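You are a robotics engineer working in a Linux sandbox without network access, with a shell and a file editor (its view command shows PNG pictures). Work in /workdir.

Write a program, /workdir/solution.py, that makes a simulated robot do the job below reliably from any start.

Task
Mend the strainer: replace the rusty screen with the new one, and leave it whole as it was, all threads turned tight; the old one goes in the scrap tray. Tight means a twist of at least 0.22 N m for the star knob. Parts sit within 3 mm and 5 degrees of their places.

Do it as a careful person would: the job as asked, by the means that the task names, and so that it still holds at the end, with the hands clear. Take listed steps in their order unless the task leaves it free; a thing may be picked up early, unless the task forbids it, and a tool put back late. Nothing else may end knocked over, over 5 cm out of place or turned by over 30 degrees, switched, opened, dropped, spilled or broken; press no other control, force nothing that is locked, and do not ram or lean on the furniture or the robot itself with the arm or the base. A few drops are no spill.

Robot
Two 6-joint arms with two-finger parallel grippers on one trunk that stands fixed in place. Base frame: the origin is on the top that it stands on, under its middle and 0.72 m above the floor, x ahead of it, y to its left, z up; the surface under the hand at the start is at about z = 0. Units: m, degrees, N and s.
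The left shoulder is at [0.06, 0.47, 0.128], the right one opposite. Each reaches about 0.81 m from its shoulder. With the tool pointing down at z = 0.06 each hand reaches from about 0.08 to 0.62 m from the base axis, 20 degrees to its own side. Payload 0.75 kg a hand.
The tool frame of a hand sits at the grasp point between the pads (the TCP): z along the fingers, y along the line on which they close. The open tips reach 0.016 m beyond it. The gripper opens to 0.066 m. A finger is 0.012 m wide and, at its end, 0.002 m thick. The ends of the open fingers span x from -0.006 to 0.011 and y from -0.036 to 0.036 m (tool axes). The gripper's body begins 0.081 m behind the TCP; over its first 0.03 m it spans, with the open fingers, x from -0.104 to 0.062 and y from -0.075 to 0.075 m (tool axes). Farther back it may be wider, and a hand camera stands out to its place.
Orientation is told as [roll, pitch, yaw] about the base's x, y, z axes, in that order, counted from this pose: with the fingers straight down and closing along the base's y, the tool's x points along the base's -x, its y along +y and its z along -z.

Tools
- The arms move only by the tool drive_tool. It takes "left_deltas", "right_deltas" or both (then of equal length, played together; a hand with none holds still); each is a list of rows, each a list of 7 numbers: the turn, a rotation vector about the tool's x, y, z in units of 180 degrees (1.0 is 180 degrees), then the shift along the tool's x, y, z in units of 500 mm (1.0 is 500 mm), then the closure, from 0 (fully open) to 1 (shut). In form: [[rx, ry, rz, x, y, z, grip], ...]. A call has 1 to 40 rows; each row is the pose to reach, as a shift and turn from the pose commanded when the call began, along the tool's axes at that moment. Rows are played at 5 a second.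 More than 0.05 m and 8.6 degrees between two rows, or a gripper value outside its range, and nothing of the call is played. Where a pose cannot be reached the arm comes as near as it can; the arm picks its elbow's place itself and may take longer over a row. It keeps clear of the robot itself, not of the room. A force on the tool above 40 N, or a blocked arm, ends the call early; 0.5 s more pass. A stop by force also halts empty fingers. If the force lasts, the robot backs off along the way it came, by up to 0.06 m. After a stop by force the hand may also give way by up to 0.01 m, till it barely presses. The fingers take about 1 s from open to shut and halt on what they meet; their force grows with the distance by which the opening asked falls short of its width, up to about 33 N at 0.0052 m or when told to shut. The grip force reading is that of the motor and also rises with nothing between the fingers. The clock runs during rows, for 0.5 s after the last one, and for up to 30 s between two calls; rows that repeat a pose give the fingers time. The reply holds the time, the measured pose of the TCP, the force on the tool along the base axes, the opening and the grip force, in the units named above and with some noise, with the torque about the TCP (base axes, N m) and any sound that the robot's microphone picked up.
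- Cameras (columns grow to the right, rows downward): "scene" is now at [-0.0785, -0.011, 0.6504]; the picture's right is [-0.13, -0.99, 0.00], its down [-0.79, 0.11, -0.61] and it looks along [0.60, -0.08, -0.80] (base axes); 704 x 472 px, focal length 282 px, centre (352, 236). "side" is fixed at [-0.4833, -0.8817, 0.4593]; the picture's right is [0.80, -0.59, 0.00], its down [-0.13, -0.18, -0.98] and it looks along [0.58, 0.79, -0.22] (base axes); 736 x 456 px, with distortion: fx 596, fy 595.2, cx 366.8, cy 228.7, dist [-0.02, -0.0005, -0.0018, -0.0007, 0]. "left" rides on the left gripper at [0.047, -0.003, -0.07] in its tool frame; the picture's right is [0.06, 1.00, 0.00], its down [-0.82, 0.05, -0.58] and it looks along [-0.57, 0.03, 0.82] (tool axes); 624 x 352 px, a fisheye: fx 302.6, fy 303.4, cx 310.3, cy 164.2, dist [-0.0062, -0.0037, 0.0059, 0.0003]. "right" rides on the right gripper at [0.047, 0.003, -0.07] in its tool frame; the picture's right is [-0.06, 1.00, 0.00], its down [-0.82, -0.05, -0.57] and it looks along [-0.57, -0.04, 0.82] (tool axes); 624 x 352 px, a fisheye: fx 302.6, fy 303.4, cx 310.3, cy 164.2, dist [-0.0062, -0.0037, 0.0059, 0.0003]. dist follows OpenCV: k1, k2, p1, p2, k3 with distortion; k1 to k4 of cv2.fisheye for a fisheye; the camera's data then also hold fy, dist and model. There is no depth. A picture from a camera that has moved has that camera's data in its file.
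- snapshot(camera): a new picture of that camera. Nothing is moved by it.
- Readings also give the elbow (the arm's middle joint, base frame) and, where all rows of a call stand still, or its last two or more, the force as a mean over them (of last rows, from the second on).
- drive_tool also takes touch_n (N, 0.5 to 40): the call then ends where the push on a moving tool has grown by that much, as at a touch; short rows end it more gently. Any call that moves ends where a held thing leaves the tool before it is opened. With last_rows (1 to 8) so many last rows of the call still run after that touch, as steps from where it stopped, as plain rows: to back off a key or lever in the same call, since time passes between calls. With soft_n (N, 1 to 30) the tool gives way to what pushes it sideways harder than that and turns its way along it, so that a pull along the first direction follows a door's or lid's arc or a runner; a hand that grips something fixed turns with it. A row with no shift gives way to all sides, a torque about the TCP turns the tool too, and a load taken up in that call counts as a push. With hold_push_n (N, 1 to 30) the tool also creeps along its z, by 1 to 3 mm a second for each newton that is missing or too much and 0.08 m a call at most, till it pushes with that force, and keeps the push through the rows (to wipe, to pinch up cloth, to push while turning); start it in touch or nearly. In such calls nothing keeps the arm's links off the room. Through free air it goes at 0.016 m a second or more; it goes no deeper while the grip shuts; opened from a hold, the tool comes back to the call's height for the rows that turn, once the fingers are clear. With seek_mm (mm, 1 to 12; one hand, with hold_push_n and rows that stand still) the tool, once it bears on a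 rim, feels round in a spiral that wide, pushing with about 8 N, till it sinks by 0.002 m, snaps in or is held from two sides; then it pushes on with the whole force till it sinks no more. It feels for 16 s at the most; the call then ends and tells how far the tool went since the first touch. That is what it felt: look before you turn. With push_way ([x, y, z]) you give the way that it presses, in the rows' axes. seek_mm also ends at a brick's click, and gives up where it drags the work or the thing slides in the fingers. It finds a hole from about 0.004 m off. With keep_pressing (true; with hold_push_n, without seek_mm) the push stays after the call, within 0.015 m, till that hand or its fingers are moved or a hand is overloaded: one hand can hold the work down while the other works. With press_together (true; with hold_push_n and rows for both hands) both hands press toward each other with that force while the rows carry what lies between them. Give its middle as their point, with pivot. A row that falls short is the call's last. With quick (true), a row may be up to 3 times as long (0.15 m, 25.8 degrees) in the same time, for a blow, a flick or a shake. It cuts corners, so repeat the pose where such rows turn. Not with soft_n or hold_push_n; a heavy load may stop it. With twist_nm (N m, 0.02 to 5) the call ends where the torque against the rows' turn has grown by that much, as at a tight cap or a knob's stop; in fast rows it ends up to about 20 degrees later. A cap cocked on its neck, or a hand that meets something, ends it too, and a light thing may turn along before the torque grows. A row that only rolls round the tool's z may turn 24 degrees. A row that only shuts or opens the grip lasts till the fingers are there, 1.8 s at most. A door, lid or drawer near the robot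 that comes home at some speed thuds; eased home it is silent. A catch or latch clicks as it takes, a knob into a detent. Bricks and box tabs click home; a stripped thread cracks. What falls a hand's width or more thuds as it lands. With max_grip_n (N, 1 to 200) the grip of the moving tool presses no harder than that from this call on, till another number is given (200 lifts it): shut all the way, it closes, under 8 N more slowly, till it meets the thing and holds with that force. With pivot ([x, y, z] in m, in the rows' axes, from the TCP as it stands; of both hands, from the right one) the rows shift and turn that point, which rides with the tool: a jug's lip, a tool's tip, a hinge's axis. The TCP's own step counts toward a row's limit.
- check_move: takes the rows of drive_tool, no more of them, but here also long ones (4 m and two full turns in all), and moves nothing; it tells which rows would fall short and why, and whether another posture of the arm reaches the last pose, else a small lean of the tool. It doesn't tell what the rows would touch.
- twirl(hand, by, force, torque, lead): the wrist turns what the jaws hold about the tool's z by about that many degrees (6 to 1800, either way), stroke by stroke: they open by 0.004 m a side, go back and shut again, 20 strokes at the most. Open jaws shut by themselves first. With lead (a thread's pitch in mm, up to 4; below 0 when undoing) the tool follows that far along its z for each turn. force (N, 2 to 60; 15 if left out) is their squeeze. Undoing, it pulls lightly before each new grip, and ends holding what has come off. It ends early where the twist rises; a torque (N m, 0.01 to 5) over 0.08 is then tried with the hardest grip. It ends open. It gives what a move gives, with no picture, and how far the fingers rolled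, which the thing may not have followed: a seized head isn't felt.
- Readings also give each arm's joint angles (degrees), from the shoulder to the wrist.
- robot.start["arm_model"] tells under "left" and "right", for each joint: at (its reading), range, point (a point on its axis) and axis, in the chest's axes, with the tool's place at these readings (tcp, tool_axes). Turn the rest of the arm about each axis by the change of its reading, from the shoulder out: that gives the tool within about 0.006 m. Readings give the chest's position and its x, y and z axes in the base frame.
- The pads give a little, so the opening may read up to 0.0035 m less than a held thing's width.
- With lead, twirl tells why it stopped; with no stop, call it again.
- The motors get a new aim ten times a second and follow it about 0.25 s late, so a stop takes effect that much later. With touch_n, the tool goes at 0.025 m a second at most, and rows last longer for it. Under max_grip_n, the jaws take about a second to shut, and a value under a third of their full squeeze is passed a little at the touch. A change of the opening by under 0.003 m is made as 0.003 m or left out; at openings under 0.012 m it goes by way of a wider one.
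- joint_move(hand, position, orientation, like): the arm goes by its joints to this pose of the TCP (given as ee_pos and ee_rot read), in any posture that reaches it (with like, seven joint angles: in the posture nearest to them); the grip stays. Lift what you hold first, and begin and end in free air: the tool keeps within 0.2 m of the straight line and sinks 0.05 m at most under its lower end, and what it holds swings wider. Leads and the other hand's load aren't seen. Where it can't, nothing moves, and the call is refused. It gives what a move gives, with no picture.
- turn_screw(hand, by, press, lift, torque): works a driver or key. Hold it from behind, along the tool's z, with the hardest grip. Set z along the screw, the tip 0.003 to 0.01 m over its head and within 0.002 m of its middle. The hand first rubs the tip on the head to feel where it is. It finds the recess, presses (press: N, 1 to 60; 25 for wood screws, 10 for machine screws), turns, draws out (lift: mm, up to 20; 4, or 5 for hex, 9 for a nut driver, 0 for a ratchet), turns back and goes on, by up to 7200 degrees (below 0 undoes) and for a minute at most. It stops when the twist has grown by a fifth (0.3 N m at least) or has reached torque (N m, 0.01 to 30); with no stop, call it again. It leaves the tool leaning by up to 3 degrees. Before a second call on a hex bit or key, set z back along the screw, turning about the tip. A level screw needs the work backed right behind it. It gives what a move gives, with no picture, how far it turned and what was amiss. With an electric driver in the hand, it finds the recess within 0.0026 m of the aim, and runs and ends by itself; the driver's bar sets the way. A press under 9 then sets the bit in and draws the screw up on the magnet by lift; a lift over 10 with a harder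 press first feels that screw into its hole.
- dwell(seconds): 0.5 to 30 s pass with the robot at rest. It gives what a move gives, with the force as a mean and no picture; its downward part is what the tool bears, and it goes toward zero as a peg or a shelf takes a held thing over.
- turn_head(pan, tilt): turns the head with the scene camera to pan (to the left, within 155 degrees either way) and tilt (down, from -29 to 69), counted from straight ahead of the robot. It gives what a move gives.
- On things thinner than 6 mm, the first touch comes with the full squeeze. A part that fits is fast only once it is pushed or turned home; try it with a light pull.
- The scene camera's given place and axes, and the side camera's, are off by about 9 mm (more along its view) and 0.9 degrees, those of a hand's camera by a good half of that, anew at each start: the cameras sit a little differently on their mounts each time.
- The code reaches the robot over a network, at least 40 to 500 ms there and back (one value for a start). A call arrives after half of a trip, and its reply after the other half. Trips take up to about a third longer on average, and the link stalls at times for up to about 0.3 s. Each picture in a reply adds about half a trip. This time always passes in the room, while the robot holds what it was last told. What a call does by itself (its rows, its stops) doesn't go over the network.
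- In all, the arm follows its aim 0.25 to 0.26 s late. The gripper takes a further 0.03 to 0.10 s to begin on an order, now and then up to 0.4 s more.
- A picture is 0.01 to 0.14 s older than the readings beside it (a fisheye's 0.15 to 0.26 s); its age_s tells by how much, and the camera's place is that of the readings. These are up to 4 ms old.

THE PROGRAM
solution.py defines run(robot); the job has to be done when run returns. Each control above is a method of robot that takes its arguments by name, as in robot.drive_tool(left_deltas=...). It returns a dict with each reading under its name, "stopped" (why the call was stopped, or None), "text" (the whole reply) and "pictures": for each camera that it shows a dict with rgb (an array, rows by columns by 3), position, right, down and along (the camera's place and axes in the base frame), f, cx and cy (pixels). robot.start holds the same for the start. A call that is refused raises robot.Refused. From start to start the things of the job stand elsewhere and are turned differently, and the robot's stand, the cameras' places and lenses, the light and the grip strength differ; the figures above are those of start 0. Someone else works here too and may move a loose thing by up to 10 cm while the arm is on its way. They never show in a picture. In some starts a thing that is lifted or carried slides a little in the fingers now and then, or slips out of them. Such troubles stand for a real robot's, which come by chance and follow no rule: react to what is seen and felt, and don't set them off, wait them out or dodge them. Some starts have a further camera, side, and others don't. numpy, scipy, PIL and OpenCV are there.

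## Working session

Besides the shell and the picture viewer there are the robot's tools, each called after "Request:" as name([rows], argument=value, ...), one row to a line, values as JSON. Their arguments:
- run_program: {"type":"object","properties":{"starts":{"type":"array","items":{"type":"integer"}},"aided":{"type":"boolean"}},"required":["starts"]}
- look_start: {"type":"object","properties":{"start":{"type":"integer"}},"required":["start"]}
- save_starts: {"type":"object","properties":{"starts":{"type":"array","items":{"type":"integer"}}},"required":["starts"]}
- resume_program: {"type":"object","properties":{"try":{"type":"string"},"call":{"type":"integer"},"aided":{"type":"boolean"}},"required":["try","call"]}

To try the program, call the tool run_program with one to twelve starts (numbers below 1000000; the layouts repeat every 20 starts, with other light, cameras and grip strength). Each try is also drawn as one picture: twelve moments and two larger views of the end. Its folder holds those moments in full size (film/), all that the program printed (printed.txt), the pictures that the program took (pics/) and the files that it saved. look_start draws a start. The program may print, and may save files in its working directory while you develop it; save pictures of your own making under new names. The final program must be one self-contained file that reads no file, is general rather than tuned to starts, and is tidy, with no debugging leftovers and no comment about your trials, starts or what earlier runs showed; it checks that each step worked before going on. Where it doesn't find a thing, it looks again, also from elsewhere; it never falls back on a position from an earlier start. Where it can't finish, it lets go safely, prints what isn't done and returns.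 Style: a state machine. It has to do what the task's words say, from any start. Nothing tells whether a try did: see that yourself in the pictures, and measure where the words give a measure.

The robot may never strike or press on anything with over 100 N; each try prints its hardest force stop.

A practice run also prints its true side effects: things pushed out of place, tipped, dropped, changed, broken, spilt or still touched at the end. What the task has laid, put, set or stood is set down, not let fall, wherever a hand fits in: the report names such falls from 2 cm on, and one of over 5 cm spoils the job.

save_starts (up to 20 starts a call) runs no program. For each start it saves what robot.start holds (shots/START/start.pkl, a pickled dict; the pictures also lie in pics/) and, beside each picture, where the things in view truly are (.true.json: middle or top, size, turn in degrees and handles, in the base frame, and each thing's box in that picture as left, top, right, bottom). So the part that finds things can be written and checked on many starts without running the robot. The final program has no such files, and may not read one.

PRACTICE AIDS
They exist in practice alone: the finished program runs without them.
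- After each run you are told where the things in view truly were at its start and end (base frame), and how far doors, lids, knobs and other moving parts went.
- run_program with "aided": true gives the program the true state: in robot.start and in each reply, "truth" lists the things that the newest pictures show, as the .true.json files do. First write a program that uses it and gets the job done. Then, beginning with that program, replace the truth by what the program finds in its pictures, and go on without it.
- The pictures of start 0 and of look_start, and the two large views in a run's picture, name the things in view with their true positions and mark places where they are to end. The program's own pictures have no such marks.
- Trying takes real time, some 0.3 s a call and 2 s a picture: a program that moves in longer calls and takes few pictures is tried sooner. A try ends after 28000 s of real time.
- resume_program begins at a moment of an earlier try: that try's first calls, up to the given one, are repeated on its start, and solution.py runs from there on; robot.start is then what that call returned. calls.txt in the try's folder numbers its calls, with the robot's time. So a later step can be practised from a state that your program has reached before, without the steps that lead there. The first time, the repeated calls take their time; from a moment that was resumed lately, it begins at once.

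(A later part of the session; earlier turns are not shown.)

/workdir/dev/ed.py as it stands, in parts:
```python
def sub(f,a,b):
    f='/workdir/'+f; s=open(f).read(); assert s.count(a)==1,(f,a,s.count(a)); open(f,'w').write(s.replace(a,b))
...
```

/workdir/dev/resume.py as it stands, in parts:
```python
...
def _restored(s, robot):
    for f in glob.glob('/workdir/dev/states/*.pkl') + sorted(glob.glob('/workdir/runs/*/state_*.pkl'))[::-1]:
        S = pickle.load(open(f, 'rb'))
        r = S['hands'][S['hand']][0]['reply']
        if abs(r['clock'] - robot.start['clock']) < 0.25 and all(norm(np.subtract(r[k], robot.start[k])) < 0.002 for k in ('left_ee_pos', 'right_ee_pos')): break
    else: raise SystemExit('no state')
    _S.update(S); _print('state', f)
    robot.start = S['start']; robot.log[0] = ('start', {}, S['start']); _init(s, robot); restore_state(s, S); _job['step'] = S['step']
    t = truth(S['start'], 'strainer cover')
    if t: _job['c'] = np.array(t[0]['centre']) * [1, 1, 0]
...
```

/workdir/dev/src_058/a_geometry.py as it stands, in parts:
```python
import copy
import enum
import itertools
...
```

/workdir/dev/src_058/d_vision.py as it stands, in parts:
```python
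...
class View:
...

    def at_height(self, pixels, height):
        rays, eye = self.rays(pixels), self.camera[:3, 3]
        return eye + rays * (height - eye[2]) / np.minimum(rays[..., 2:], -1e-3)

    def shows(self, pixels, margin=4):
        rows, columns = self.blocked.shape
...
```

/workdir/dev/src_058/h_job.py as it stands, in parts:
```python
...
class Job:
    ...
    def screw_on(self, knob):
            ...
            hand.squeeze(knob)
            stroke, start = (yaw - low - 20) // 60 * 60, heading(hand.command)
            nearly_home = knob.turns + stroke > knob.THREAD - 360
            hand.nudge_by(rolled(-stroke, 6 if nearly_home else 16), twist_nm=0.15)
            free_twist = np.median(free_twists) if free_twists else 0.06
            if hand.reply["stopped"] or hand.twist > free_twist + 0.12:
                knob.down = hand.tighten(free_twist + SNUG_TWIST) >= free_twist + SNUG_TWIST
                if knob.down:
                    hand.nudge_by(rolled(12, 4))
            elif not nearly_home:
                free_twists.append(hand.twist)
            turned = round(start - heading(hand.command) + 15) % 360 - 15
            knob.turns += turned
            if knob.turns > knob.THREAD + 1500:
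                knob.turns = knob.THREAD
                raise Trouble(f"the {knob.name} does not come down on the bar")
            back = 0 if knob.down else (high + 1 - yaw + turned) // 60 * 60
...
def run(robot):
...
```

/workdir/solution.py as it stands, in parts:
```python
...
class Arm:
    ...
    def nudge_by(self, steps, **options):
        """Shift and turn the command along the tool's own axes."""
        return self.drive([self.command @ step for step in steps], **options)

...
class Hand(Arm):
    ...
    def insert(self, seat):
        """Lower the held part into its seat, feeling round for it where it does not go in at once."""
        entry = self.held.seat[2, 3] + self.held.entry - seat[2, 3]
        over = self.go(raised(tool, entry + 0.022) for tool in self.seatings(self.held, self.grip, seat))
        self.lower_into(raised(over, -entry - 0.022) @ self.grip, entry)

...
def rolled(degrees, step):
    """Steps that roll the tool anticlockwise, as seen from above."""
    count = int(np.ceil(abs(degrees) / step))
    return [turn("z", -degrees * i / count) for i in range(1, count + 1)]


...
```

```bash
cd /workdir && cat src/e_arm.py
```

```text
# ---------------------------------------------------------------- the arms

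OPEN_WIDTH = 0.066
JOINTS = [0, 1, 3, 4, 5, 6]
EASY_JOINTS = np.radians([(-75, -100, 20, -110, 20, -170), (150, 68, 156, 110, 120, 170)])
DEAD_BAND = np.radians([0.14, 1.1, 0.3, 0.08, 0.2, 0.15])
MOST_SAG = np.radians(4)
RUN_UP = np.radians([0.2, 0.6, 0.6, 0.3, 0.5, 0.3])


class Trouble(Exception):
    """A step has not worked."""


def camera_pose(picture):
    return from_axes([picture["right"], picture["down"], picture["along"]], picture["position"])


class Chain:
    """The kinematics of one arm, as its readings tell them."""

    def __init__(self, start, side):
        model, chest = start["arm_model"][side], from_axes(start["chest axes"], start["chest position"])
        self.zero, self.limits = (np.radians(np.array(model[key])[JOINTS]) for key in ("at", "range"))
        axes = np.array(model["axis"])[JOINTS] @ chest[:3, :3].T
        self.axes, self.pivots = axes / norm(axes, axis=1, keepdims=True), apply(chest, model["point"])[JOINTS]
        self.home = chest @ from_axes(model["tool_axes"], model["tcp"])

    def forward(self, joints):
        """The tool's pose, and the place and axis of each joint."""
        where, pivots, axes = EYE, np.zeros((6, 3)), np.zeros((6, 3))
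        for i, rotation in enumerate(Rotation.from_rotvec(self.axes * (joints - self.zero)[:, None]).as_matrix()):
            pivots[i], axes[i] = apply(where, self.pivots[i]), where[:3, :3] @ self.axes[i]
            where = where @ pose(rotation, self.pivots[i] - rotation @ self.pivots[i])
        return where @ self.home, pivots, axes

    def allows(self, joints):
        return ((joints > self.limits[:, 0] + 0.03) & (joints < self.limits[:, 1] - 0.03)).all()

    def inverse(self, target, joints):
        """The joints that reach a pose, starting from the given ones, or None."""
        for _ in range(30):
            where, pivots, axes = self.forward(joints)
            error = np.r_[target[:3, 3] - where[:3, 3],
                          Rotation.from_matrix(target[:3, :3] @ where[:3, :3].T).as_rotvec()]
            if np.abs(error).max() < 1e-5:
                return joints
            slopes = np.vstack([np.cross(axes, where[:3, 3] - pivots).T, axes.T])
            step = np.linalg.solve(slopes.T @ slopes + 1e-6 * np.eye(6), slopes.T @ error)
            joints = joints + step * min(1.0, 0.4 / np.abs(step).max())
        return None


class Arm:
    """One arm, moved in the strainer's frame.

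    Its true pose differs from its readings by joint offsets, the place of its base and the mount of its
    camera. These are fitted to every picture that it takes of the strainer.
    """

    SPREAD = np.r_[np.radians([1, 1, 1.5, 3, 3, 3]), sigmas([0.2, 0.2, 2], [15, 15, 4]), sigmas(0.5, 6)]

    def __init__(self, robot, side):
        self.robot, self.side, self.chain = robot, side, Chain(robot.start, side)
        self.base_guess, self.errors, self.nudge, self.sightings = EYE, np.zeros(18), EYE, []
        self.closure, self.mount_fit = 0.0, None
        self.finger_pictures = [robot.start["pictures"][side]["rgb"].max(2)]
        self.read(robot.start)
        self.command, self.sag = self.read_pose, np.zeros(6)
        self.told_mount = inv(self.read_pose) @ camera_pose(robot.start["pictures"][side])

    def read(self, reply):
        self.reply, self.width = reply, reply[f"{self.side}_width"]
        self.force, self.twist = reply[f"{self.side}_ft_force"], reply[f"{self.side}_torque"][2]
        rotation = Rotation.from_euler("xyz", reply[f"{self.side}_ee_rot"], degrees=True).as_matrix()
        self.read_pose = pose(rotation @ POINTING_DOWN, reply[f"{self.side}_ee_pos"])
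        self.joints = np.radians(np.array(reply[f"{self.side}_joint angles"])[JOINTS])
        self.take_pose(self.read_pose)
        return reply

    def take_pose(self, read_pose):
        joints = self.chain.inverse(read_pose, self.joints)
        self.joints = self.joints if joints is None else joints

    # -- calibration

    def base(self, errors):
        return self.base_guess @ from_vector(errors[6:12])

    def model_tool(self, joints, errors):
        return self.base(errors) @ self.chain.forward(joints + errors[:6])[0]

    def model_mount(self, errors):
        return self.told_mount @ from_vector(errors[12:])

    @property
    def tool(self):
        return self.nudge @ self.model_tool(self.joints, self.errors)

    @property
    def mount(self):
        return self.model_mount(self.errors)

    def joints_for(self, target, seed):
        joints = self.chain.inverse(inv(self.nudge @ self.base(self.errors)) @ target, seed + self.errors[:6])
        return None if joints is None else joints - self.errors[:6]

    def posture(self, target):
        """The joints for a pose anywhere in reach, with the elbow and the wrist off their ends, or None."""
        joints = self.joints_for(target, self.joints)
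        if joints is not None and joints[4] < 0:
            joints = self.joints_for(target, joints * [1, 1, 1, 1, -1, 1] + [0, 0, 0, np.pi, 0, np.pi])
        if joints is None:
            return None
        joints = wrap(joints, 2 * np.pi)
        return joints if (np.clip(joints, *EASY_JOINTS) == joints).all() else None

    def calibrate(self):
        def whitener(fit, noise):
            covariance = inv(fit.information + 1e-3 * np.eye(6)) * 4 + np.diag(noise ** 2)
            return np.linalg.cholesky(inv(covariance)).T

        seen = [(joints, inv(fit.where), whitener(fit, sigmas(0.05, 0.25))) for joints, fit in self.sightings[-24:]]
        mounted = whitener(self.mount_fit, sigmas(0.02, 0.05))

        def misfit(step):
            errors = self.errors + step
            mount = self.model_mount(errors)
            return np.concatenate([errors / self.SPREAD, mounted @ to_vector(inv(self.mount_fit.where) @ mount)] + [
                white @ to_vector(back @ self.model_tool(joints, errors) @ mount) for joints, back, white in seen])

        for _ in range(3 if len(seen) < 4 else 1):
            residuals, slopes = jacobian(misfit, 18)
            self.errors = self.errors - np.linalg.lstsq(slopes, residuals, rcond=None)[0]

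    def picture(self):
        picture = self.robot.snapshot(camera=self.side)["pictures"][self.side]
        self.take_pose(camera_pose(picture) @ inv(self.told_mount))
        if len(self.finger_pictures) < 5 and abs(self.width - OPEN_WIDTH) < MM:
            self.finger_pictures.append(picture["rgb"].max(2))
            brightest = np.dstack([np.max(self.finger_pictures, axis=0)] * 3)
            self.mount_fit = fit_mount(View({**picture, "rgb": brightest}, EYE), self.width, self.told_mount)
            self.calibrate()
        view = View(picture, self.tool @ self.mount)
        view.block_fingers(self.tool, self.width)
        return view

    def sight(self, view, target, scene):
        """Correct the arm's pose by the strainer in a view. False where too little of it is seen."""
        expected = view.camera
        if len(self.sightings) < 2:
            aim_roughly(view, target + scene, [0, 0, 0.04], 64)
            fit = fit_camera(view, target, scene, sigmas(4, 15), (16, 12, 12, 8, 8, 6, 4, 3, 2, 2), expected)
        else:
            fit = fit_camera(view, target, scene, sigmas(1, 3), (8, 5, 3, 2, 2))
        if fit.agreeing < 30 or fit.share < 0.6:
            view.camera = expected
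            return False
        self.sightings.append((self.joints, fit))
        self.calibrate()
        modelled = self.model_tool(self.joints, self.errors) @ self.mount
        stiffness = np.diag(1 / sigmas(0.15, 0.6) ** 2)
        step = np.linalg.solve(fit.information + stiffness, fit.information @ to_vector(inv(modelled) @ fit.where))
        view.camera = modelled @ from_vector(step)
        self.nudge = view.camera @ inv(modelled)
        return True

    # -- motion

    def plan(self, targets, stride):
        """The joints along straight lines through the targets."""
        path, here = [self.joints], self.tool
        for target in targets:
            change = to_vector(inv(here) @ target)
            count = int(np.ceil(max(norm(change[3:]) / stride, np.degrees(norm(change[:3])) / 7, 1e-6)))
            for i in range(1, count + 1):
                joints = self.joints_for(between(here, target, i / count), path[-1])
                if joints is None or not self.chain.allows(joints):
                    raise Trouble(f"the {self.side} arm cannot reach")
                path.append(joints)
            here = target
        return path[1:]

    def drive(self, poses, **options):
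        """Command these poses in turn, given as the readings tell them."""
        rows, previous = [], self.command
        for wanted in poses:
            change = to_vector(inv(previous) @ wanted)
            rolls = norm(np.delete(change, 2)) < 1e-6
            count = int(max(norm(change[3:]) / 0.045, np.degrees(norm(change[:3])) / (23 if rolls else 8.3))) + 1
            rows += [between(previous, wanted, i / count) for i in range(1, count + 1)]
            previous = wanted
        for first in range(0, len(rows), 40):
            deltas = [[*map(float, to_vector(inv(self.command) @ row) / np.repeat([np.pi, 0.5], 3)), self.closure]
                      for row in rows[first:first + 40]]
            self.read(self.robot.drive_tool(**{f"{self.side}_deltas": deltas}, **options))
            if self.reply["stopped"]:
                self.command = self.read_pose
                return False
            if "out of reach" in self.reply["text"]:
                self.command_anew()
                return False
            self.command = rows[first:first + 40][-1]
        return True

    def command_anew(self):
        """Command the pose in which the arm is, since rows count from an unknown one once it has fallen short."""
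        self.command = self.chain.forward(self.joints + self.sag)[0]
        angles = Rotation.from_matrix(self.command[:3, :3] @ POINTING_DOWN).as_euler("xyz", degrees=True)
        self.read(self.robot.joint_move(hand=self.side, position=self.command[:3, 3].tolist(),
                                        orientation=angles.tolist(), like=self.reply[f"{self.side}_joint angles"]))

    @property
    def commanded(self):
        joints = self.chain.inverse(self.command, self.joints)
        return self.joints + self.sag if joints is None else joints

    def play(self, path, **options):
        return self.drive([self.chain.forward(joints)[0] for joints in path], **options)

    def follow(self, path, **options):
        """Run through joint positions, leading each joint by its friction."""
        rows, previous = [], self.joints
        lead = np.clip((self.commanded - self.joints - self.sag) / DEAD_BAND, -1, 1)
        for joints in path:
            lead = np.clip(lead + (joints - previous) / np.radians(0.06), -1, 1)
            rows.append(joints + self.sag + lead * DEAD_BAND)
            previous = joints
        return self.play(rows + rows[-1:], **options)

    def halt(self):
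        return Trouble(f"the {self.side} arm was halted: {self.reply['stopped'] or 'it can go no farther'}")

    def travel(self, path):
        """Run through free air, and learn how far each joint hangs off its command."""
        if not self.follow(path):
            raise self.halt()
        shortfall = np.clip(path[-1] - self.joints, -DEAD_BAND - 0.005, DEAD_BAND + 0.005)
        self.sag = np.clip(self.sag + 0.5 * shortfall, -MOST_SAG, MOST_SAG)

    def move(self, *targets, stride=0.03):
        self.travel(self.plan(targets, stride))

    def off(self, target, point=EYE):
        """How far a point that rides with the tool is from where the target pose has it."""
        return (self.tool @ point - target @ point)[:3, 3]

    def settle(self, target, within, point=EYE, tries=12):
        """Come to rest on a pose in free air. Every joint backs off and arrives from the same side each time."""
        goal, lower = self.plan([target, raised(target, -MM)], 0.03)[-2:]
        way = np.where(lower - goal < -2e-4, -1.0, 1.0)
        aim, back = goal + self.sag + way * DEAD_BAND, way * (2 * DEAD_BAND + RUN_UP)
        ease = way * DEAD_BAND * [1, 0, 0, 1, 0, 1]
        for attempt in range(tries):
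            if not self.play([aim - share * back for share in (1, 1, 0.3, 0.15, 0.05, 0, 0)] + [aim - ease]):
                raise self.halt()
            off = self.off(target, point)
            if norm(off[:2]) < within * (1 + attempt / tries) and abs(off[2]) < 2 * MM:
                break
            aim = aim + (goal - self.joints) * (0.9 if attempt < 2 else 0.5)
        if norm(off) > 5 * MM:
            raise Trouble(f"the {self.side} hand does not get to its place")
        self.sag = aim - goal - way * DEAD_BAND

    def nudge_by(self, steps, **options):
        """Shift and turn the command along the tool's own axes."""
        return self.drive([self.command @ step for step in steps], **options)

    def set_opening(self, width):
        """Open or shut the fingers, and wait until they are there or squeeze something."""
        self.closure = float(np.clip(1 - width / OPEN_WIDTH, 0, 1))
        for _ in range(4):
            before = self.width
            self.nudge_by([EYE] * (2 if width else 4))
            squeezing = self.reply[f"{self.side}_gripper_force"] > 20 or abs(self.width - before) < 0.3 * MM
            if abs(self.width - width) < 2 * MM or (width == 0 and squeezing):
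                return
        if abs(self.width - width) > 8 * MM:
            raise Trouble(f"the {self.side} fingers do not open")
```

```bash
cd /workdir && cat src/f_bench.py
```

```text
# ---------------------------------------------------------------- the bench

ON_A_LEVEL = sigmas([0.2, 0.2, 5], [5, 5, 0.4])
ANYHOW = sigmas(5, 5)
PAD = 0.01
ALOFT = 0.012
FINGER_ENDS = [(-0.002, 0, 0.016), (0.009, 0, 0.016)]
TILTS = (0, -12, 12, -24, 24, -40, 40)
LIKELY, SURE, PLAIN = 0.7, 1.0, 1.4


class Thing:
    """Something on the bench: how it looks, the room that it takes, and its pose while that is known."""

    def __init__(self, name, solids, hull, yaws, likeness_needed, blur=1.8):
        self.name, self.hull, self.blur, self.period = name, hull, blur, 180
        self.place, self.last_seen = None, np.zeros(3)
        self.points = edge_samples(placed(hull), np.ones(3))[0]
        self.height, self.radius = self.points[:, 2].max(), norm(self.points[:, :2], axis=1).max()
        self.rests, self.marks, self.tall = {0: solids}, solids, self.height > 3 * self.radius
        self.standing, self.lying, self.likeness_needed = [turn("z", yaw) for yaw in yaws], [], likeness_needed

    def solids_in(self, where):
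        return self.rests[min(self.rests, key=lambda rest: abs(rest - lean(where)))]

    def looks(self, where):
        return placed(self.solids_in(where), where)

    def middle(self, where):
        return apply(where, [0, 0, self.height / 2])

    def foot(self, where):
        """The point under the thing's middle that is level with its lowest point."""
        return np.r_[self.middle(where)[:2], apply(where, self.points)[:, 2].min()]

    def turned_back(self, where):
        """Of the poses that look like this one, that which is turned most nearly as the thing's place."""
        if lean(where) < 20:
            return where @ turn("z", round((heading(self.place) - heading(where)) / self.period) * self.period)
        if self.tall and abs(lean(where) - 90) < 20 and where[:3, 2] @ self.place[:3, 2] < 0:
            return where @ shift(z=self.height) @ turn("y", 180)
        return where


def distinct(thing, poses, distance, degrees):
    """These poses without those that lie near to, and turned like, an earlier one."""
    kept = []
    for where in poses:
        if all(norm(thing.middle(where) - thing.middle(other)) > distance or lean(inv(other) @ where) > degrees
               for other in kept):
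            kept.append(where)
    return kept


class Part(Thing):
    """A part of the strainer. Upright, it is gripped along its x axis, and again after each turn by its period."""

    def fitted(self, seat, entry, grip_height, width, period=15, rights_itself=20):
        """Tell the part's seat, how far it goes in there, how it is gripped, and from what lean it falls upright."""
        self.seat, self.entry, self.grip_height, self.width, self.period = seat, entry, grip_height, width, period
        self.place, self.seated, self.oblong, self.rights_itself = seat, True, period == 180, rights_itself
        self.opening, self.yaw_taken, self.good_rests = min(width + 0.02, OPEN_WIDTH), None, (0,)

    def may_lie(self, rest, solids, yaws, roll=30):
        """Tell a further lean at which the part can come to rest, and how it looks then."""
        postures = [turn("z", yaw) @ turn("x", rest) @ turn("z", roll) for yaw in yaws]
        self.rests[rest] = solids
        self.lying += [shift(*-self.foot(posture)) @ posture for posture in postures]

    def askew(self):
        """Postures about the part's middle that lean every way in which it can lodge on the strainer."""
        steepest = 45 if self.oblong else 90 if self.tall else 120
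        return [turn("z", yaw) @ turn("x", slope) @ shift(z=-self.height / 2) for slope in range(0, steepest + 1, 15)
                for yaw in np.linspace(0, 360, 60 if self.oblong else 1 + int(20 * np.sin(np.radians(slope))), False)]

    @property
    def stands(self):
        return lean(self.place) < 20 and self.place[2, 3] < 2.8 * MM

    @property
    def over_seat(self):
        return lean(self.place) < 20 and norm((self.place - self.seat)[:2, 3]) < 0.015

    def grasps(self, place, rough=False):
        """Tool poses round the part in a pose, with the fingers closing on a level and ending above its foot.

        Rough ones also pass closer by one of its sides, and take a part that has fallen over from any direction.
        """
        axis, height, tips = place[:3, 2], self.grip_height - PAD, 3 * MM
        if lean(place) > 20:
            height = min(height, self.height / 2 + 0.005)
        if self.oblong and lean(place) > 60:
            tips = 16 * MM
        if self.oblong or abs(axis[2]) > 0.9:
            yaws = heading(place) + np.arange(90, 450, self.period)
        else:
            yaws = np.degrees(np.arctan2(axis[1], axis[0])) + np.arange(0, 360, 30 if rough else 180)
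        tools = [above(apply(place, [0, 0, height]), yaw) @ turn("y", tilt) @ shift(0, aside, -PAD)
                 for yaw in yaws for tilt in TILTS for aside in ((0, -0.006, 0.006) if rough else (0,))]
        lowest = max(0, self.foot(place)[2]) + tips
        return [raised(tool, max(0, lowest - apply(tool, FINGER_ENDS)[:, 2].min())) for tool in tools]

    def slant(self, place, tool):
        """By about how many degrees a grasp differs from one straight over the part in a good rest."""
        return 4 * round(min(abs(180 - lean(inv(tool) @ place) - rest) for rest in self.good_rests) / 4)

    def as_taken(self, tools, place):
        """Sort tool poses: first those that hold the part as it was held on leaving its seat."""
        return sorted(tools, key=lambda tool: self.yaw_taken is not None
                      and abs(wrap(heading(tool) - heading(place) - self.yaw_taken)) > 8)

    def turned(self, place):
        return [place @ turn("z", yaw) for yaw in range(0, 360, 180 if self.oblong else 15)]


class Knob(Part):
    """A star knob. Its turns are counted in degrees from the thread's start."""

    PITCH, THREAD = 0.00125, 2160

    def __init__(self, name, y):
        super().__init__(name, KNOB, KNOB_HULL, range(0, 60, 5), 0.35)
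        self.fitted(shift(0, y, 0.107), 0.013, 0.0235, 0.031, 60)
        for rest, yaws in ((53, range(0, 360, 15)), (90, range(0, 360, 15)), (180, range(0, 60, 10))):
            self.may_lie(rest, KNOB, yaws)
        self.marks, self.turns, self.down = KNOB_RING, self.THREAD, True

    @property
    def on_thread(self):
        return raised(self.seat, self.PITCH * (self.THREAD - np.clip(self.turns, 0, self.THREAD)) / 360)

    def grasp_on_thread(self, yaw):
        return above(apply(self.on_thread, [0, 0, self.grip_height]), yaw)


def clamp_bar():
    part = Part("clamp bar", BAR, BAR_HULL, range(0, 180, 5), 0.5)
    part.fitted(shift(z=0.093), 0.027, 0.019, 0.0246, 180, rights_itself=50)
    part.may_lie(90, BAR_ON_EDGE, range(0, 180, 5), roll=90)
    return part


def cover():
    part = Part("cover", COVER, COVER_HULL, [0], 0.45)
    part.fitted(shift(z=0.056), 0.027, 0.034, 0.0463, rights_itself=40)
    part.may_lie(108, COVER, range(0, 360, 15))
    part.may_lie(180, COVER, [0])
    return part


def screen(name, standing, lying, upside_down, likeness_needed, blur):
    """A screen is a cup whose open end is up in its seat. Lying, it looks alike from both ends."""
    part = Part(name, standing, SCREEN_HULL, [0], likeness_needed, blur)
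    part.fitted(shift(z=0.016), 0.04, 0.066, 0.0342)
    part.may_lie(90, lying, range(0, 180, 10))
    part.may_lie(180, upside_down, [0])
    return part


class Bench:
    """All that is known of the bench, in the strainer's frame."""

    def __init__(self):
        self.base, self.overview = EYE, None
        self.knobs = [Knob("left star knob", STUD_Y), Knob("right star knob", -STUD_Y)]
        self.bar, self.cover = clamp_bar(), cover()
        self.old_screen = screen("rusty screen", RUSTY_SCREEN, RUSTY_SCREEN_FALLEN, RUSTY_SCREEN_FALLEN, 0.45, 1.8)
        self.old_screen.good_rests = tuple(self.old_screen.rests)
        self.new_screen = screen("new screen", NEW_SCREEN, NEW_SCREEN_LYING, NEW_SCREEN_UPSIDE_DOWN, 0.22, 0.8)
        self.new_screen.place, self.new_screen.seated = None, False
        self.tray = Thing("scrap tray", TRAY, TRAY_HULL, range(0, 180, 10), 0.4)
        self.leaflet = Thing("leaflet", LEAFLET, LEAFLET_HULL, range(-44, 45, 4), 0.35)
        self.things = [*self.knobs, self.bar, self.cover, self.old_screen, self.new_screen, self.tray, self.leaflet]

    def surroundings(self, *without):
        return placed(ROBOT_FOOT, self.base) + [
            piece for thing in self.things if thing.place is not None and thing not in without
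            for piece in placed(thing.hull, thing.place)]

    def scene(self, *without):
        return placed(BODY) + self.surroundings(*without)

    def seated(self):
        return [thing for thing in self.things if isinstance(thing, Part) and thing.seated]

    def landmarks(self):
        return placed(BODY) + [piece for knob in self.knobs if knob.down for piece in placed(KNOB_RING, knob.seat)]

    def clearance(self, points, *without):
        return np.min([solid.distance(apply(inv(where), points)) for solid, where in self.scene(*without)], axis=0)

    def ground(self, thing, point):
        """The point of the table, or of the tray's floor, on which a thing would lie."""
        inside = thing is not self.tray and self.tray.place is not None and (
            abs(apply(inv(self.tray.place), point)[:2]) < (0.06, 0.07)).all()
        return np.r_[point[:2], TRAY_FLOOR * inside]

    def may_be_at(self, thing, where):
        """False for a pose on the table that is inside something else, or far behind the robot."""
        middle = thing.middle(where)[None]
        return not isinstance(thing, Part) or (
            apply(inv(self.base), middle)[0, 0] > -0.15 and self.clearance(middle, thing)[0] > 0.006)

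    def spot(self, view, thing, postures, centre, radius):
        """The rough poses in which a thing seems to lie on the table within a radius, the likeliest first."""
        matches = search([view.hide(self.scene(thing))], thing.looks, postures, centre * [1, 1, 0], radius, thing.blur)
        return distinct(thing, [where for score, where in matches[:200]
                                if score > thing.likeness_needed and self.may_be_at(thing, where)], 0.025, 180)[:3]

    def fit_on_level(self, view, thing, solids, where, spread=ON_A_LEVEL):
        level = shift(*thing.foot(where))
        fit = fit_part([view], solids, level, self.scene(thing), spread, (6, 4, 2, 2), inv(level) @ where)
        fit.where = fit.where @ inv(level) @ where
        return fit

    def track(self, view, thing):
        """The exact pose of a thing on the table that lies about as it is thought to, or None."""
        foot, upright = thing.foot(thing.place), lean(thing.place) < 20
        postures = thing.standing if upright else [shift(*-foot) @ thing.place]
        score, where = search([view], thing.looks, postures, self.ground(thing, foot), 0.012, min(thing.blur, 1.4))[0]
        fit = self.fit_on_level(view, thing, thing.marks if upright else thing.solids_in(where),
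                                thing.turned_back(where))
        return fit.where if score > 0.6 * thing.likeness_needed and (fit.good or not upright) else None

    def rate(self, views, thing, where):
        """Fit a rough pose to each view. Gives how well they show the thing there, up to 2, and the mean pose."""
        fits = [self.fit_on_level(view, thing, thing.solids_in(where), where) for view in views]
        steps = np.array([to_vector(inv(where) @ fit.where) for fit in fits])
        merit = np.mean([fit.share + likeness(view, view.slopes(1.0), thing.looks(fit.where), np.zeros((1, 3)),
                                              self.scene(thing))[0] for view, fit in zip(views, fits)])
        discord = max(0, norm(steps[:, 3:].std(0)) - 2 * MM)
        return merit - 100 * discord, thing.turned_back(where @ from_vector(steps.mean(0)))

    def identify(self, views, thing):
        """The merit and the pose of the likeliest way in which a thing lies near where it is thought to be."""
        foot, finds = thing.foot(thing.place), [(0, thing.place)]
        if foot[2] > ALOFT:
            for where in self.perches(views, thing):
                fit = fit_part(views, thing.solids_in(where), where, self.scene(thing), ANYHOW, (8, 6, 4, 2, 2))
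                if fit.agreeing > 10 * len(views):
                    finds.append(self.rate(views, thing, fit.where))
                if finds[-1][0] > PLAIN and lean(finds[-1][1]) < 5:
                    break
        else:
            matches = search(views, thing.looks, thing.standing + thing.lying, self.ground(thing, foot), 0.016,
                             min(thing.blur, 1.4))
            possible = [where for _, where in matches[:60] if self.may_be_at(thing, where)]
            finds += [self.rate(views, thing, where) for where in distinct(thing, possible, 0.008, 35)[:5]]
        return max(finds, key=itemgetter(0))

    def perches(self, views, part):
        """Yields rough poses of a part on the strainer: on its way out of its seat, and then anyhow."""
        for where in [part.place] + [raised(part.seat, part.entry * share) for share in (0, 1, 0.5)]:
            if lean(where) < 20:
                yield search(views, part.looks, part.standing, where[:3, 3], 0.002, 1.4)[0][1]
        fields, eye = [view.slopes(2.0) for view in views], views[0].camera[:3, 3]
        for height in (0.1, 0.06):
            matches = search(views[:1], part.looks, part.askew(), np.array([0, 0, height]), 0.06, 2.5)
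            finds = []
            for where in distinct(part, [where for _, where in matches[:150]], 0.012, 20)[:25]:
                ray = (part.middle(where) - eye) / norm(part.middle(where) - eye)
                shifts = (np.arange(-0.03, 0.03, 0.002)[:, None, None] * ray + disc(0.003, 0.0015)).reshape(-1, 3)
                scores = sum(likeness(view, field, part.looks(where), shifts) for view, field in zip(views, fields))
                finds.append((scores.max(), shift(*shifts[scores.argmax()]) @ where))
            yield from (where for _, where in sorted(finds, key=lambda find: -find[0])[:4])

    def sits(self, view, part):
        """Whether a view shows a part in its seat."""
        fit = fit_part([view], part.marks, part.seat, self.scene(part), sigmas(0.3, 2), (4, 3, 2, 2))
        return fit.good and norm((fit.where - part.seat)[:3, 3]) < 3 * MM

    def tray_floor(self, view, load=()):
        """The shares of the tray's floor in a view that are not bare red, and that are covered by something rusty."""
        pixels = view.project(apply(self.tray.place, disc(0.045, 0.002) + [0, 0, TRAY_FLOOR]))
        pixels = pixels[view.hide(load).shows(pixels)]
        if len(pixels) < 100:
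            return 0.0, 0.0
        colour = view.sample(pixels[None])[0]
        warm, red = hue_of(colour) < -0.25, colour[:, 1] < 0.53 * colour[:, 0]
        return 1 - (warm & red).mean(), (warm & ~red).mean()

    def free_spots(self, part, shoulder, next_shoulder):
        """Poses on bare table for a part; first those that are roomy, near to its seat, and in easy reach both
        of the arm that puts it there and of the arm that is to fetch it."""
        spots = disc(0.42, 0.02)
        spots = spots[abs(norm((spots - shoulder)[:, :2], axis=1) - 0.37) < 0.19]
        busy = norm(self.overview.slopes(1.5).reshape(*self.overview.blocked.shape, 2, 2), axis=3).max(2) > 0.75
        headroom = np.min([self.clearance(spots + [0, 0, height], part) for height in (0.18, 0.26, 0.34)], axis=0)
        awkward = (4 * np.maximum(0, abs(norm((spots - shoulder)[:, :2], axis=1) - 0.37) - 0.09)
                   + 8 * np.maximum(0, norm((spots - next_shoulder)[:, :2], axis=1) - 0.54)
                   + 4 * np.maximum(0, 0.14 - headroom) + 1.5 * np.maximum(0, 0.06 - spots[:, 0]))
        margin, choices = disc(0.02, 0.01)[:, None], []
        for posture in (EYE, turn("z", 90))[:2 if part.oblong else 1]:
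            points = spots[:, None] + apply(posture, part.points)
            rooms = self.clearance(points.reshape(-1, 3), part).reshape(len(spots), -1).min(1)
            costs = norm(spots - part.seat[:3, 3], axis=1) + awkward + 12 * np.maximum(0, 0.055 - rooms)
            on_top = apply(inv(self.base), points)[..., 0].min(1) > TABLE_STARTS
            for i in np.flatnonzero(on_top & (rooms > 0.015)):
                pixels = self.overview.project(points[i] * [1, 1, 0] + margin).reshape(-1, 2)
                bare = self.overview.shows(pixels).all() and not busy[tuple(pixels.astype(int).T[::-1])].any()
                if bare and not self.ground(part, spots[i])[2]:
                    choices.append((costs[i], shift(*spots[i]) @ posture))
        spread = []
        for _, where in sorted(choices, key=itemgetter(0)):
            if all(np.abs(where - other).max() > 0.03 for other in spread):
                spread.append(where)
        return spread
```

```bash
cd /workdir && python3 - <<'E'
import sys
sys.path.insert(0,'/workdir/dev')
from ed import *
sub('src/d_vision.py','''    def at_height(self, pixels, height):
        rays, eye = self.rays(pixels), self.camera[:3, 3]
        return eye + rays * (height - eye[2]) / np.minimum(rays[..., 2:], -1e-3)

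''','')
sub('src/h_job.py','hand.nudge_by(rolled(12, 4))','hand.nudge_by(rolled(15, 4))')
sub('src/a_geometry.py','import copy\n','''"""Mend the strainer: take it apart, scrap the rusty screen, put in the new one and screw it together again.

Things are found by fitting the edges of simple solids to the pictures. All poses are 4 x 4 matrices in the
strainer's frame (studs along y, z up from the table), which also serves to calibrate the arms. run() is the
state machine that works through the steps, and recovers from trouble or gives up.
"""
import copy
''')
E
./mk.sh && python3 dev/lint.py; cat dev/inject.py; cat dev/trace.py; awk 'length>120' solution.py | head; wc solution.py
```

```text
unknown attrs {'snapshot', 'Enum', 'dwell', 'turn_head', 'joint_move', 'drive_tool'}
unknown names set()
unused set()
unused local edges {'eye'}
long []
# ---- dev fault injection: the fingers are opened by chance during a carry
import random
_inj = dict(left=None, n=0)
_lift = Hand.lift
def _planned_lift(s, part):
    if 'rng' not in _inj: _inj['rng'] = random.Random(int(np.abs(np.array(s.robot.start['left_ee_pos'])).sum() * 1e5) + SEED)
    r = _inj['rng']; p = CHANCE.get(part.name.split()[-1], 0)
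    _inj['left'] = r.uniform(0.01, 0.16) if r.random() < p and _inj['n'] < MOST and not _inj.get('busy') else None
    return _lift(s, part)
Hand.lift = _planned_lift
_pio = Job.relocate
def _put_in_order(s, *a):
    _inj['busy'] = True
    try: return _pio(s, *a)
    finally: _inj['busy'] = False
Job.relocate = _put_in_order
def _drive_tool(s, **kw):
    key = 'left_deltas' if 'left_deltas' in kw else 'right_deltas'; h = _job['job'].hands[key[0] == 'r']
    if _inj['left'] is not None and h.held:
        rows = kw[key]; P_ = np.vstack([np.zeros(3), np.array(rows)[:, 3:6] * 0.5]); d = np.cumsum(norm(np.diff(P_, axis=0), axis=1))
        if d[-1] > _inj['left']:
            k = int(np.argmax(d > _inj['left'])); n = len(rows); rows = [list(x) for x in rows[:min(k + 3, 33)]]; rows += [list(rows[-1]) for _ in range(7)]
            for x in rows[k:k + 3]: x[6] = max(0.0, 1 - (h.held.width + 0.014) / 0.066)
            kw[key] = rows; _inj['left'] = None; _inj['n'] += 1; print('INJECT', h.held.name, 'row', k, 'of', n)
            out = Logged.__getattr__(s, 'drive_tool')(**kw); out['stopped'] = 'injected'; return out
        else: _inj['left'] -= d[-1]
    return Logged.__getattr__(s, 'drive_tool')(**kw)
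Logged.drive_tool = _drive_tool
SEED, MOST, CHANCE = 0, 3, dict(knob=0.35, bar=0.4, cover=0.35, screen=0.45)
# ---- dev trace
import sys, time, traceback
_job = {}
def _truth_of(h, part):
    names = {'cover': 'strainer cover'}.get(part.name, 'star knob' if 'knob' in part.name else part.name)
    for e in h.robot.log[::-1][:10]:
        t = [x for x in truth(e[2], names) if 'centre' in x] if 'truth' in e[2] else []
        if t and 'c' in _job: return [((np.array(x['centre']) - _job['c']) * 1000).round().astype(int).tolist() + [x['yaw'], x['tilt']] for x in t]
def P(r, *a):
    if r.live: print(len(r.log) - 1, 't%d' % _job.get('clock', 0), *a, file=_job['f'], flush=True)
def wrap_m(cls, name, fn):
    old = getattr(cls, name); static = isinstance(cls.__dict__[name], staticmethod)
    def g(*a, **k):
        out = old(*a, **k); fn(out, *a, **k); return out
    setattr(cls, name, staticmethod(g) if static else g)
def mm(x): return None if x is None else (np.asarray(x) * 1000).round(1)
def pz(w): return None if w is None else f'{mm(w[:3, 3])} h{heading(w):.1f} l{lean(w):.1f}'
class Late(BaseException): pass
LIMIT = 2800
def _read(out, s, reply):
    _job['clock'] = reply.get('clock', 0)
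    if _job['clock'] > LIMIT: raise Late()
wrap_m(Arm, 'read', _read)
wrap_m(Arm, 'settle', lambda o, s, t, w, p=EYE, **k: P(s.robot, 'settle', mm(s.off(t, p)), np.degrees(s.sag).round(1)))
wrap_m(Hand, 'try_to_go', lambda o, s, *a, **k: P(s.robot, s.side, 'go', pz(o), 'off', o is not None and mm(s.off(o)), 'w', s.width, np.degrees(s.joints).round()))
wrap_m(Bench, 'tray_floor', lambda o, s, *a: P(_job['r'], 'tray_floor', np.round(o, 3)))
wrap_m(Job, 'screw_on', lambda o, s, k: P(_job['r'], 'screwed', k.name))
wrap_m(Hand, 'tighten', lambda o, s, t: P(s.robot, 'tighten', o, t, [k.turns for k in s.bench.knobs]))
wrap_m(Hand, 'let_go', lambda o, s: P(s.robot, 'let go', pz(s.tool)))
wrap_m(Hand, 'sink', lambda o, s, t, *a: P(s.robot, 'sink', mm(s.off(t)), 'F', s.reply[s.side + '_ft_force']))
wrap_m(Hand, 'lift', lambda o, s, p: P(s.robot, 'lift', p.name, 'grip', pz(s.grip), 'w', s.width))
wrap_m(Hand, 'regauge', lambda o, s: P(s.robot, 'regauge', o, pz(s.grip), 'part', pz(s.tool @ s.grip), _truth_of(s, s.held)))
wrap_m(Hand, 'lower_into', lambda o, s, seat, e: P(s.robot, 'in seat', mm((s.tool @ s.grip - seat)[:3, 3]), 'F', s.reply[s.side + '_ft_force'], _truth_of(s, s.held)))
wrap_m(Hand, 'sweep', lambda o, s, p: P(s.robot, 'sweep', np.round(o)))
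wrap_m(Hand, 'tug', lambda o, s: P(s.robot, 'tug', o, pz(s.tool)))
wrap_m(Arm, 'nudge_by', lambda o, s, st, **k: ('twist_nm' in k or len(st) == 3) and P(s.robot, 'twist', s.twist, 'yaw %.1f' % heading(s.tool), mm(s.tool[:3, 3]), s.force, (s.reply['stopped'] or '')[:80], _truth_of(s, _job['job'].bench.knobs[0])))
_spot = Bench.spot
def spot(s, v, t, *a):
    _job['scores'] = []; o = _spot(s, v, t, *a)
    P(_job['r'], 'spot', t.name, [pz(x) for x in o], _job.get('scores'), _truth_of(_job['job'].hand, t)); return o
Bench.spot = spot
_track = Bench.track
def track(*a):
    _job['scores'] = []; return _track(*a)
Bench.track = track
wrap_m(Bench, 'track', lambda o, s, v, t: P(_job['r'], 'track', t.name, pz(o), _job.get('scores'), _job.get('fit'), _truth_of(_job['job'].hand, t)))
wrap_m(Bench, 'rate', lambda o, s, v, t, w: o[0] > .5 and P(_job['r'], '  rate', t.name, len(v), '%.2f' % o[0], mm(t.middle(o[1])), 'h%.0f l%.0f' % (heading(o[1]), lean(o[1]))))
wrap_m(Job, 'locate', lambda o, s, t, *a: P(_job['r'], 'located', t.name, mm(t.middle(t.place)), 'h%.0f l%.0f' % (heading(t.place), lean(t.place)), _truth_of(s.hand, t)))
wrap_m(Job, 'find_leaflet', lambda o, s: P(_job['r'], 'leaflet', pz(s.bench.leaflet.place), _job.get('fit'), _job.get('scores', [0])[-1], _truth_of(s.hand, s.bench.leaflet)))
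wrap_m(Hand, 'rough_grasps', lambda o, s, p: P(_job['r'], 'rough', s.side, len(o), o and (pz(o[0]), mm(s.room([s.posture(o[0])], p, width=p.opening)))))
wrap_m(Hand, 'detour', lambda o, s, *a: P(s.robot, 'detour', o and len(o)))
wrap_m(Arm, 'sight', lambda o, s, *a: P(s.robot, 'sight', o, _job.get('fit'), 'nudge', mm((s.nudge @ s.tool - s.tool)[:3, 3])))
wrap_m(Job, '__init__', lambda o, s, r: _job.update(job=s))
_search, _fit_pose, _run = search, fit_pose, run
def search(*a):
    o = _search(*a); _job.setdefault('scores', []).append(o and round(float(o[0][0]), 2)); return o
def fit_pose(*a):
    o = _fit_pose(*a); _job['fit'] = (o.agreeing, round(o.share, 2)); return o
_print = print
def print(*a, **k):
    if 'file' in k: return _print(*a, **k)
    if _job['r'].live:
        if not a[0].startswith('done'): _print(len(_job['r'].log) - 1, *a)
        P(_job['r'], '##', *a)
        if a[0].startswith('trouble'):
            if not isinstance(sys.exc_info()[1], Trouble): _print(traceback.format_exc()[-600:])
            dump_state(_job['job'], _job.get('step', 0), 'state_%d.pkl' % (len(_job['r'].log) - 1))
    if a[0].startswith('done'): _job['step'] = _job.get('step', 0) + 1
_views = []
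def _look(v, s):
    d = dict(v.__dict__); d.pop('image'); d.pop('rgb'); d['blocked'] = np.packbits(d['blocked'], axis=1)
    _views.append(dict(call=len(s.robot.log) - 1, view=d, side=s.side, tool=s.tool, base=s.bench.base, held=s.held and s.held.name, grip=s.grip,
                       things={t.name: (t.place, getattr(t, 'seated', False)) for t in s.bench.things}))
wrap_m(Hand, 'look', _look)
wrap_m(Bench, 'sits', lambda o, s, v, p: P(_job['r'], 'sits', p.name, o, _job.get('fit'), _truth_of(_job['job'].hand, p)))
REPLAY = (None, 0)
def run(robot):
    r = _job['r'] = Logged(robot, *REPLAY); _job['f'] = open('trace.txt', 'w'); t0 = time.time()
    t = truth(r.start, 'strainer cover')
    if t: _job['c'] = np.array(t[0]['centre']) * [1, 1, 0]
    try: _run(r)
    except Late: _print('LATE')
    except Exception: _print(traceback.format_exc()[-400:])
    finally:
        r.save(); pickle.dump(_views, open('views.pkl', 'wb')); _print('calls', len(r.log), 'clock', _job.get('clock'), 'real %d' % (time.time() - t0), 'cpu %d' % time.process_time())
  2079  11697 101553 solution.py
```

Request:
run_program(starts=[312,313,314,315], aided=false)

```text
start 312: the program ran to its end; ended at 1197 s after 526 calls; force stops 0; side effects: none; picture: runs/059_start312/film.png
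truly, at the start (base frame, m): new screen middle [0.294, 0.024, 0.034], turned 110.0 degrees; strainer cover middle [0.2, 0.05, 0.075], turned -90.0 degrees; clamp bar middle [0.2, 0.05, 0.1], turned -90.0 degrees; star knob middle [0.2, 0.106, 0.118], turned -90.0 degrees; star knob middle [0.2, -0.006, 0.118], turned -90.0 degrees; scrap tray top [0.29, -0.175, 0.004], turned -90.0 degrees; leaflet middle [0.493, 0.062, 0.133], turned -97.0 degrees; scrap tray middle [0.29, -0.175, 0.015], turned -90.0 degrees; burner cap middle [0.16, -0.31, 0.009], turned -102.0 degrees
truly, at the end (base frame, m): new screen middle [0.2, 0.051, 0.05], turned 110.0 degrees; strainer cover middle [0.2, 0.05, 0.075], turned -90.0 degrees; clamp bar middle [0.2, 0.05, 0.1], turned -91.0 degrees; star knob middle [0.2, 0.106, 0.119], turned 42.0 degrees; star knob middle [0.2, -0.006, 0.119], turned -85.0 degrees; rusty screen middle [0.289, -0.175, 0.038], turned -106.0 degrees; scrap tray top [0.29, -0.175, 0.004], turned -90.0 degrees; burner cap middle [0.16, -0.31, 0.009], turned -102.0 degrees; scrap tray middle [0.29, -0.175, 0.015], turned -90.0 degrees
done: look over the bench
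done: unscrew the right star knob
done: unscrew the left star knob
done: lift off the clamp bar
done: lift off the cover
done: scrap the rusty screen
done: put in the new screen
done: put on the cover
done: put on the clamp bar
done: screw on the left star knob
done: screw on the right star knob
done: tighten the right star knob
done: tighten the left star knob
done: take the hands away

start 313: the program ran to its end; ended at 1190 s after 520 calls; force stops 0; side effects: none; picture: runs/059_start313/film.png
truly, at the start (base frame, m): new screen middle [0.12, 0.213, 0.034], turned -5.0 degrees; strainer cover middle [0.15, 0.05, 0.075], turned -90.0 degrees; clamp bar middle [0.15, 0.05, 0.1], turned -90.0 degrees; star knob middle [0.15, 0.106, 0.118], turned -90.0 degrees; star knob middle [0.15, -0.006, 0.118], turned -90.0 degrees; scrap tray top [0.24, -0.175, 0.004], turned -90.0 degrees; leaflet middle [0.426, 0.118, 0.133], turned -91.0 degrees; burner cap middle [0.11, -0.31, 0.009], turned -102.0 degrees; scrap tray middle [0.24, -0.175, 0.015], turned -90.0 degrees
truly, at the end (base frame, m): new screen middle [0.151, 0.051, 0.05], turned -19.0 degrees; strainer cover middle [0.151, 0.05, 0.075], turned -86.0 degrees; clamp bar middle [0.15, 0.049, 0.1], turned -91.0 degrees; star knob middle [0.15, 0.106, 0.119], turned 32.0 degrees; star knob middle [0.15, -0.006, 0.119], turned -168.0 degrees; rusty screen middle [0.242, -0.173, 0.038], turned -106.0 degrees; scrap tray top [0.24, -0.175, 0.004], turned -90.0 degrees; burner cap middle [0.11, -0.31, 0.009], turned -102.0 degrees; scrap tray middle [0.24, -0.175, 0.015], turned -90.0 degrees; leaflet middle [0.426, 0.118, 0.133], turned -91.0 degrees
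done: look over the bench
done: unscrew the right star knob
done: unscrew the left star knob
done: lift off the clamp bar
done: lift off the cover
done: scrap the rusty screen
done: put in the new screen
done: put on the cover
done: put on the clamp bar
done: screw on the left star knob
done: screw on the right star knob
done: tighten the right star knob
done: tighten the left star knob
done: take the hands away

start 314: the program ran to its end; ended at 623 s after 188 calls; force stops 0; side effects: none; picture: runs/059_start314/film.png
truly, at the start (base frame, m): new screen middle [0.346, 0.163, 0.034], turned -25.0 degrees; strainer cover middle [0.2, 0.0, 0.075], turned -90.0 degrees; clamp bar middle [0.2, 0.0, 0.1], turned -90.0 degrees; star knob middle [0.2, 0.056, 0.118], turned -90.0 degrees; star knob middle [0.2, -0.056, 0.118], turned -90.0 degrees; scrap tray top [0.29, -0.225, 0.004], turned -90.0 degrees; leaflet middle [0.494, -0.104, 0.133], turned -84.0 degrees; scrap tray middle [0.29, -0.225, 0.015], turned -90.0 degrees; burner cap middle [0.16, -0.36, 0.009], turned -102.0 degrees
truly, at the end (base frame, m): new screen middle [0.346, 0.163, 0.034], turned -25.0 degrees; strainer cover middle [0.2, 0.0, 0.075], turned -90.0 degrees; clamp bar middle [0.2, -0.001, 0.1], turned -90.0 degrees; star knob middle [0.261, 0.218, 0.012], turned 179.0 degrees; star knob middle [0.322, -0.377, 0.012], turned 74.0 degrees; scrap tray top [0.29, -0.225, 0.004], turned -90.0 degrees; burner cap middle [0.16, -0.36, 0.009], turned -102.0 degrees; scrap tray middle [0.29, -0.225, 0.015], turned -90.0 degrees
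done: look over the bench
done: unscrew the right star knob
done: unscrew the left star knob
trouble: the left hand finds no free way
trouble: the left hand finds no free way
trouble: the left hand finds no free way
trouble: the left hand finds no free way
trouble: the left hand finds no free way
trouble: the left hand finds no free way
trouble: the left hand finds no free way
trouble: the left hand finds no free way
trouble: the left hand finds no free way
trouble: the left hand finds no free way
trouble: the left hand finds no free way
not done: lift off the clamp bar; lift off the cover; scrap the rusty screen; put in the new screen; put on the cover; put on the clamp bar; screw on the left star knob; screw on the right star knob; tighten the right star knob; tighten the left star knob; take the hands away

start 315: the program ran to its end; ended at 1236 s after 524 calls; force stops 0; side effects: none; picture: runs/059_start315/film.png
truly, at the start (base frame, m): new screen middle [0.189, 0.239, 0.034], turned 109.0 degrees; strainer cover middle [0.2, 0.05, 0.075], turned -90.0 degrees; clamp bar middle [0.2, 0.05, 0.1], turned -90.0 degrees; star knob middle [0.2, 0.106, 0.118], turned -90.0 degrees; star knob middle [0.2, -0.006, 0.118], turned -90.0 degrees; scrap tray top [0.29, -0.175, 0.004], turned -90.0 degrees; scrap tray middle [0.29, -0.175, 0.015], turned -90.0 degrees; leaflet middle [0.518, -0.025, 0.133], turned -78.0 degrees; burner cap middle [0.16, -0.31, 0.009], turned -102.0 degrees
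truly, at the end (base frame, m): new screen middle [0.2, 0.051, 0.05], turned 110.0 degrees; strainer cover middle [0.2, 0.051, 0.075], turned -92.0 degrees; clamp bar middle [0.201, 0.05, 0.1], turned -90.0 degrees; star knob middle [0.2, 0.106, 0.118], turned 127.0 degrees; star knob middle [0.2, -0.006, 0.118], turned -57.0 degrees; rusty screen middle [0.29, -0.174, 0.038], turned -120.0 degrees; scrap tray top [0.29, -0.175, 0.004], turned -90.0 degrees; burner cap middle [0.16, -0.31, 0.009], turned -102.0 degrees; scrap tray middle [0.29, -0.175, 0.015], turned -90.0 degrees
done: look over the bench
done: unscrew the right star knob
done: unscrew the left star knob
done: lift off the clamp bar
done: lift off the cover
done: scrap the rusty screen
done: put in the new screen
done: put on the cover
done: put on the clamp bar
done: screw on the left star knob
done: screw on the right star knob
done: tighten the right star knob
done: tighten the left star knob
done: take the hands away
```

```bash
cd /workdir; ls runs/059_start314 runs/059_start314/pics | head -80; tail -50 runs/059_start314/calls.txt | cut -c1-220
```

```text
runs/059_start314:
calls.txt
film
film.png
pics
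printed.txt
solution.py

runs/059_start314/pics:
000_left.json
000_left.png
000_right.json
000_right.png
000_scene.json
000_scene.png
000_side.json
000_side.png
006_scene.json
006_scene.png
007_scene.json
007_scene.png
008_scene.json
008_scene.png
009_scene.json
009_scene.png
012_right.json
012_right.png
014_right.json
014_right.png
017_right.json
017_right.png
020_right.json
020_right.png
023_right.json
023_right.png
026_right.json
026_right.png
028_right.json
028_right.png
034_right.json
034_right.png
095_right.json
095_right.png
099_right.json
099_right.png
104_left.json
104_left.png
106_left.json
106_left.png
109_left.json
109_left.png
111_left.json
111_left.png
114_left.json
114_left.png
117_left.json
117_left.png
119_left.json
119_left.png
123_left.json
123_left.png
190_left.json
190_left.png
195_left.json
195_left.png
198_left.json
198_left.png
219_left.json
219_left.png
139 333.1 s drive_tool
140 336.1 s drive_tool
141 337.3 s drive_tool
142 340.1 s drive_tool
143 341.9 s drive_tool
144 344.9 s drive_tool
145 346.1 s drive_tool
146 346.9 s drive_tool
147 348.1 s drive_tool
148 350.9 s drive_tool
149 352.7 s drive_tool
150 353.9 s drive_tool
151 354.7 s drive_tool
152 357.7 s drive_tool
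153 358.9 s drive_tool
154 359.7 s drive_tool
155 360.5 s drive_tool
156 362.1 s drive_tool
157 366.4 s drive_tool
158 368.7 s drive_tool
159 368.8 s snapshot
160 370.9 s drive_tool
161 372.1 s drive_tool
162 374.1 s drive_tool
163 374.2 s snapshot
164 376.6 s drive_tool
165 383.0 s drive_tool
166 383.1 s snapshot
167 385.4 s drive_tool
168 387.0 s drive_tool
169 388.8 s drive_tool
170 391.6 s drive_tool
171 416.9 s drive_tool
172 442.8 s drive_tool
173 470.4 s drive_tool
174 497.6 s drive_tool
175 525.1 s drive_tool
176 547.9 s drive_tool
177 569.5 s drive_tool
178 601.3 s drive_tool
179 601.4 s snapshot
180 603.7 s drive_tool
181 605.9 s drive_tool
182 608.1 s drive_tool
183 610.1 s drive_tool
184 611.3 s drive_tool
185 614.1 s drive_tool
186 615.5 s drive_tool
187 617.3 s drive_tool
188 622.8 s drive_tool
```

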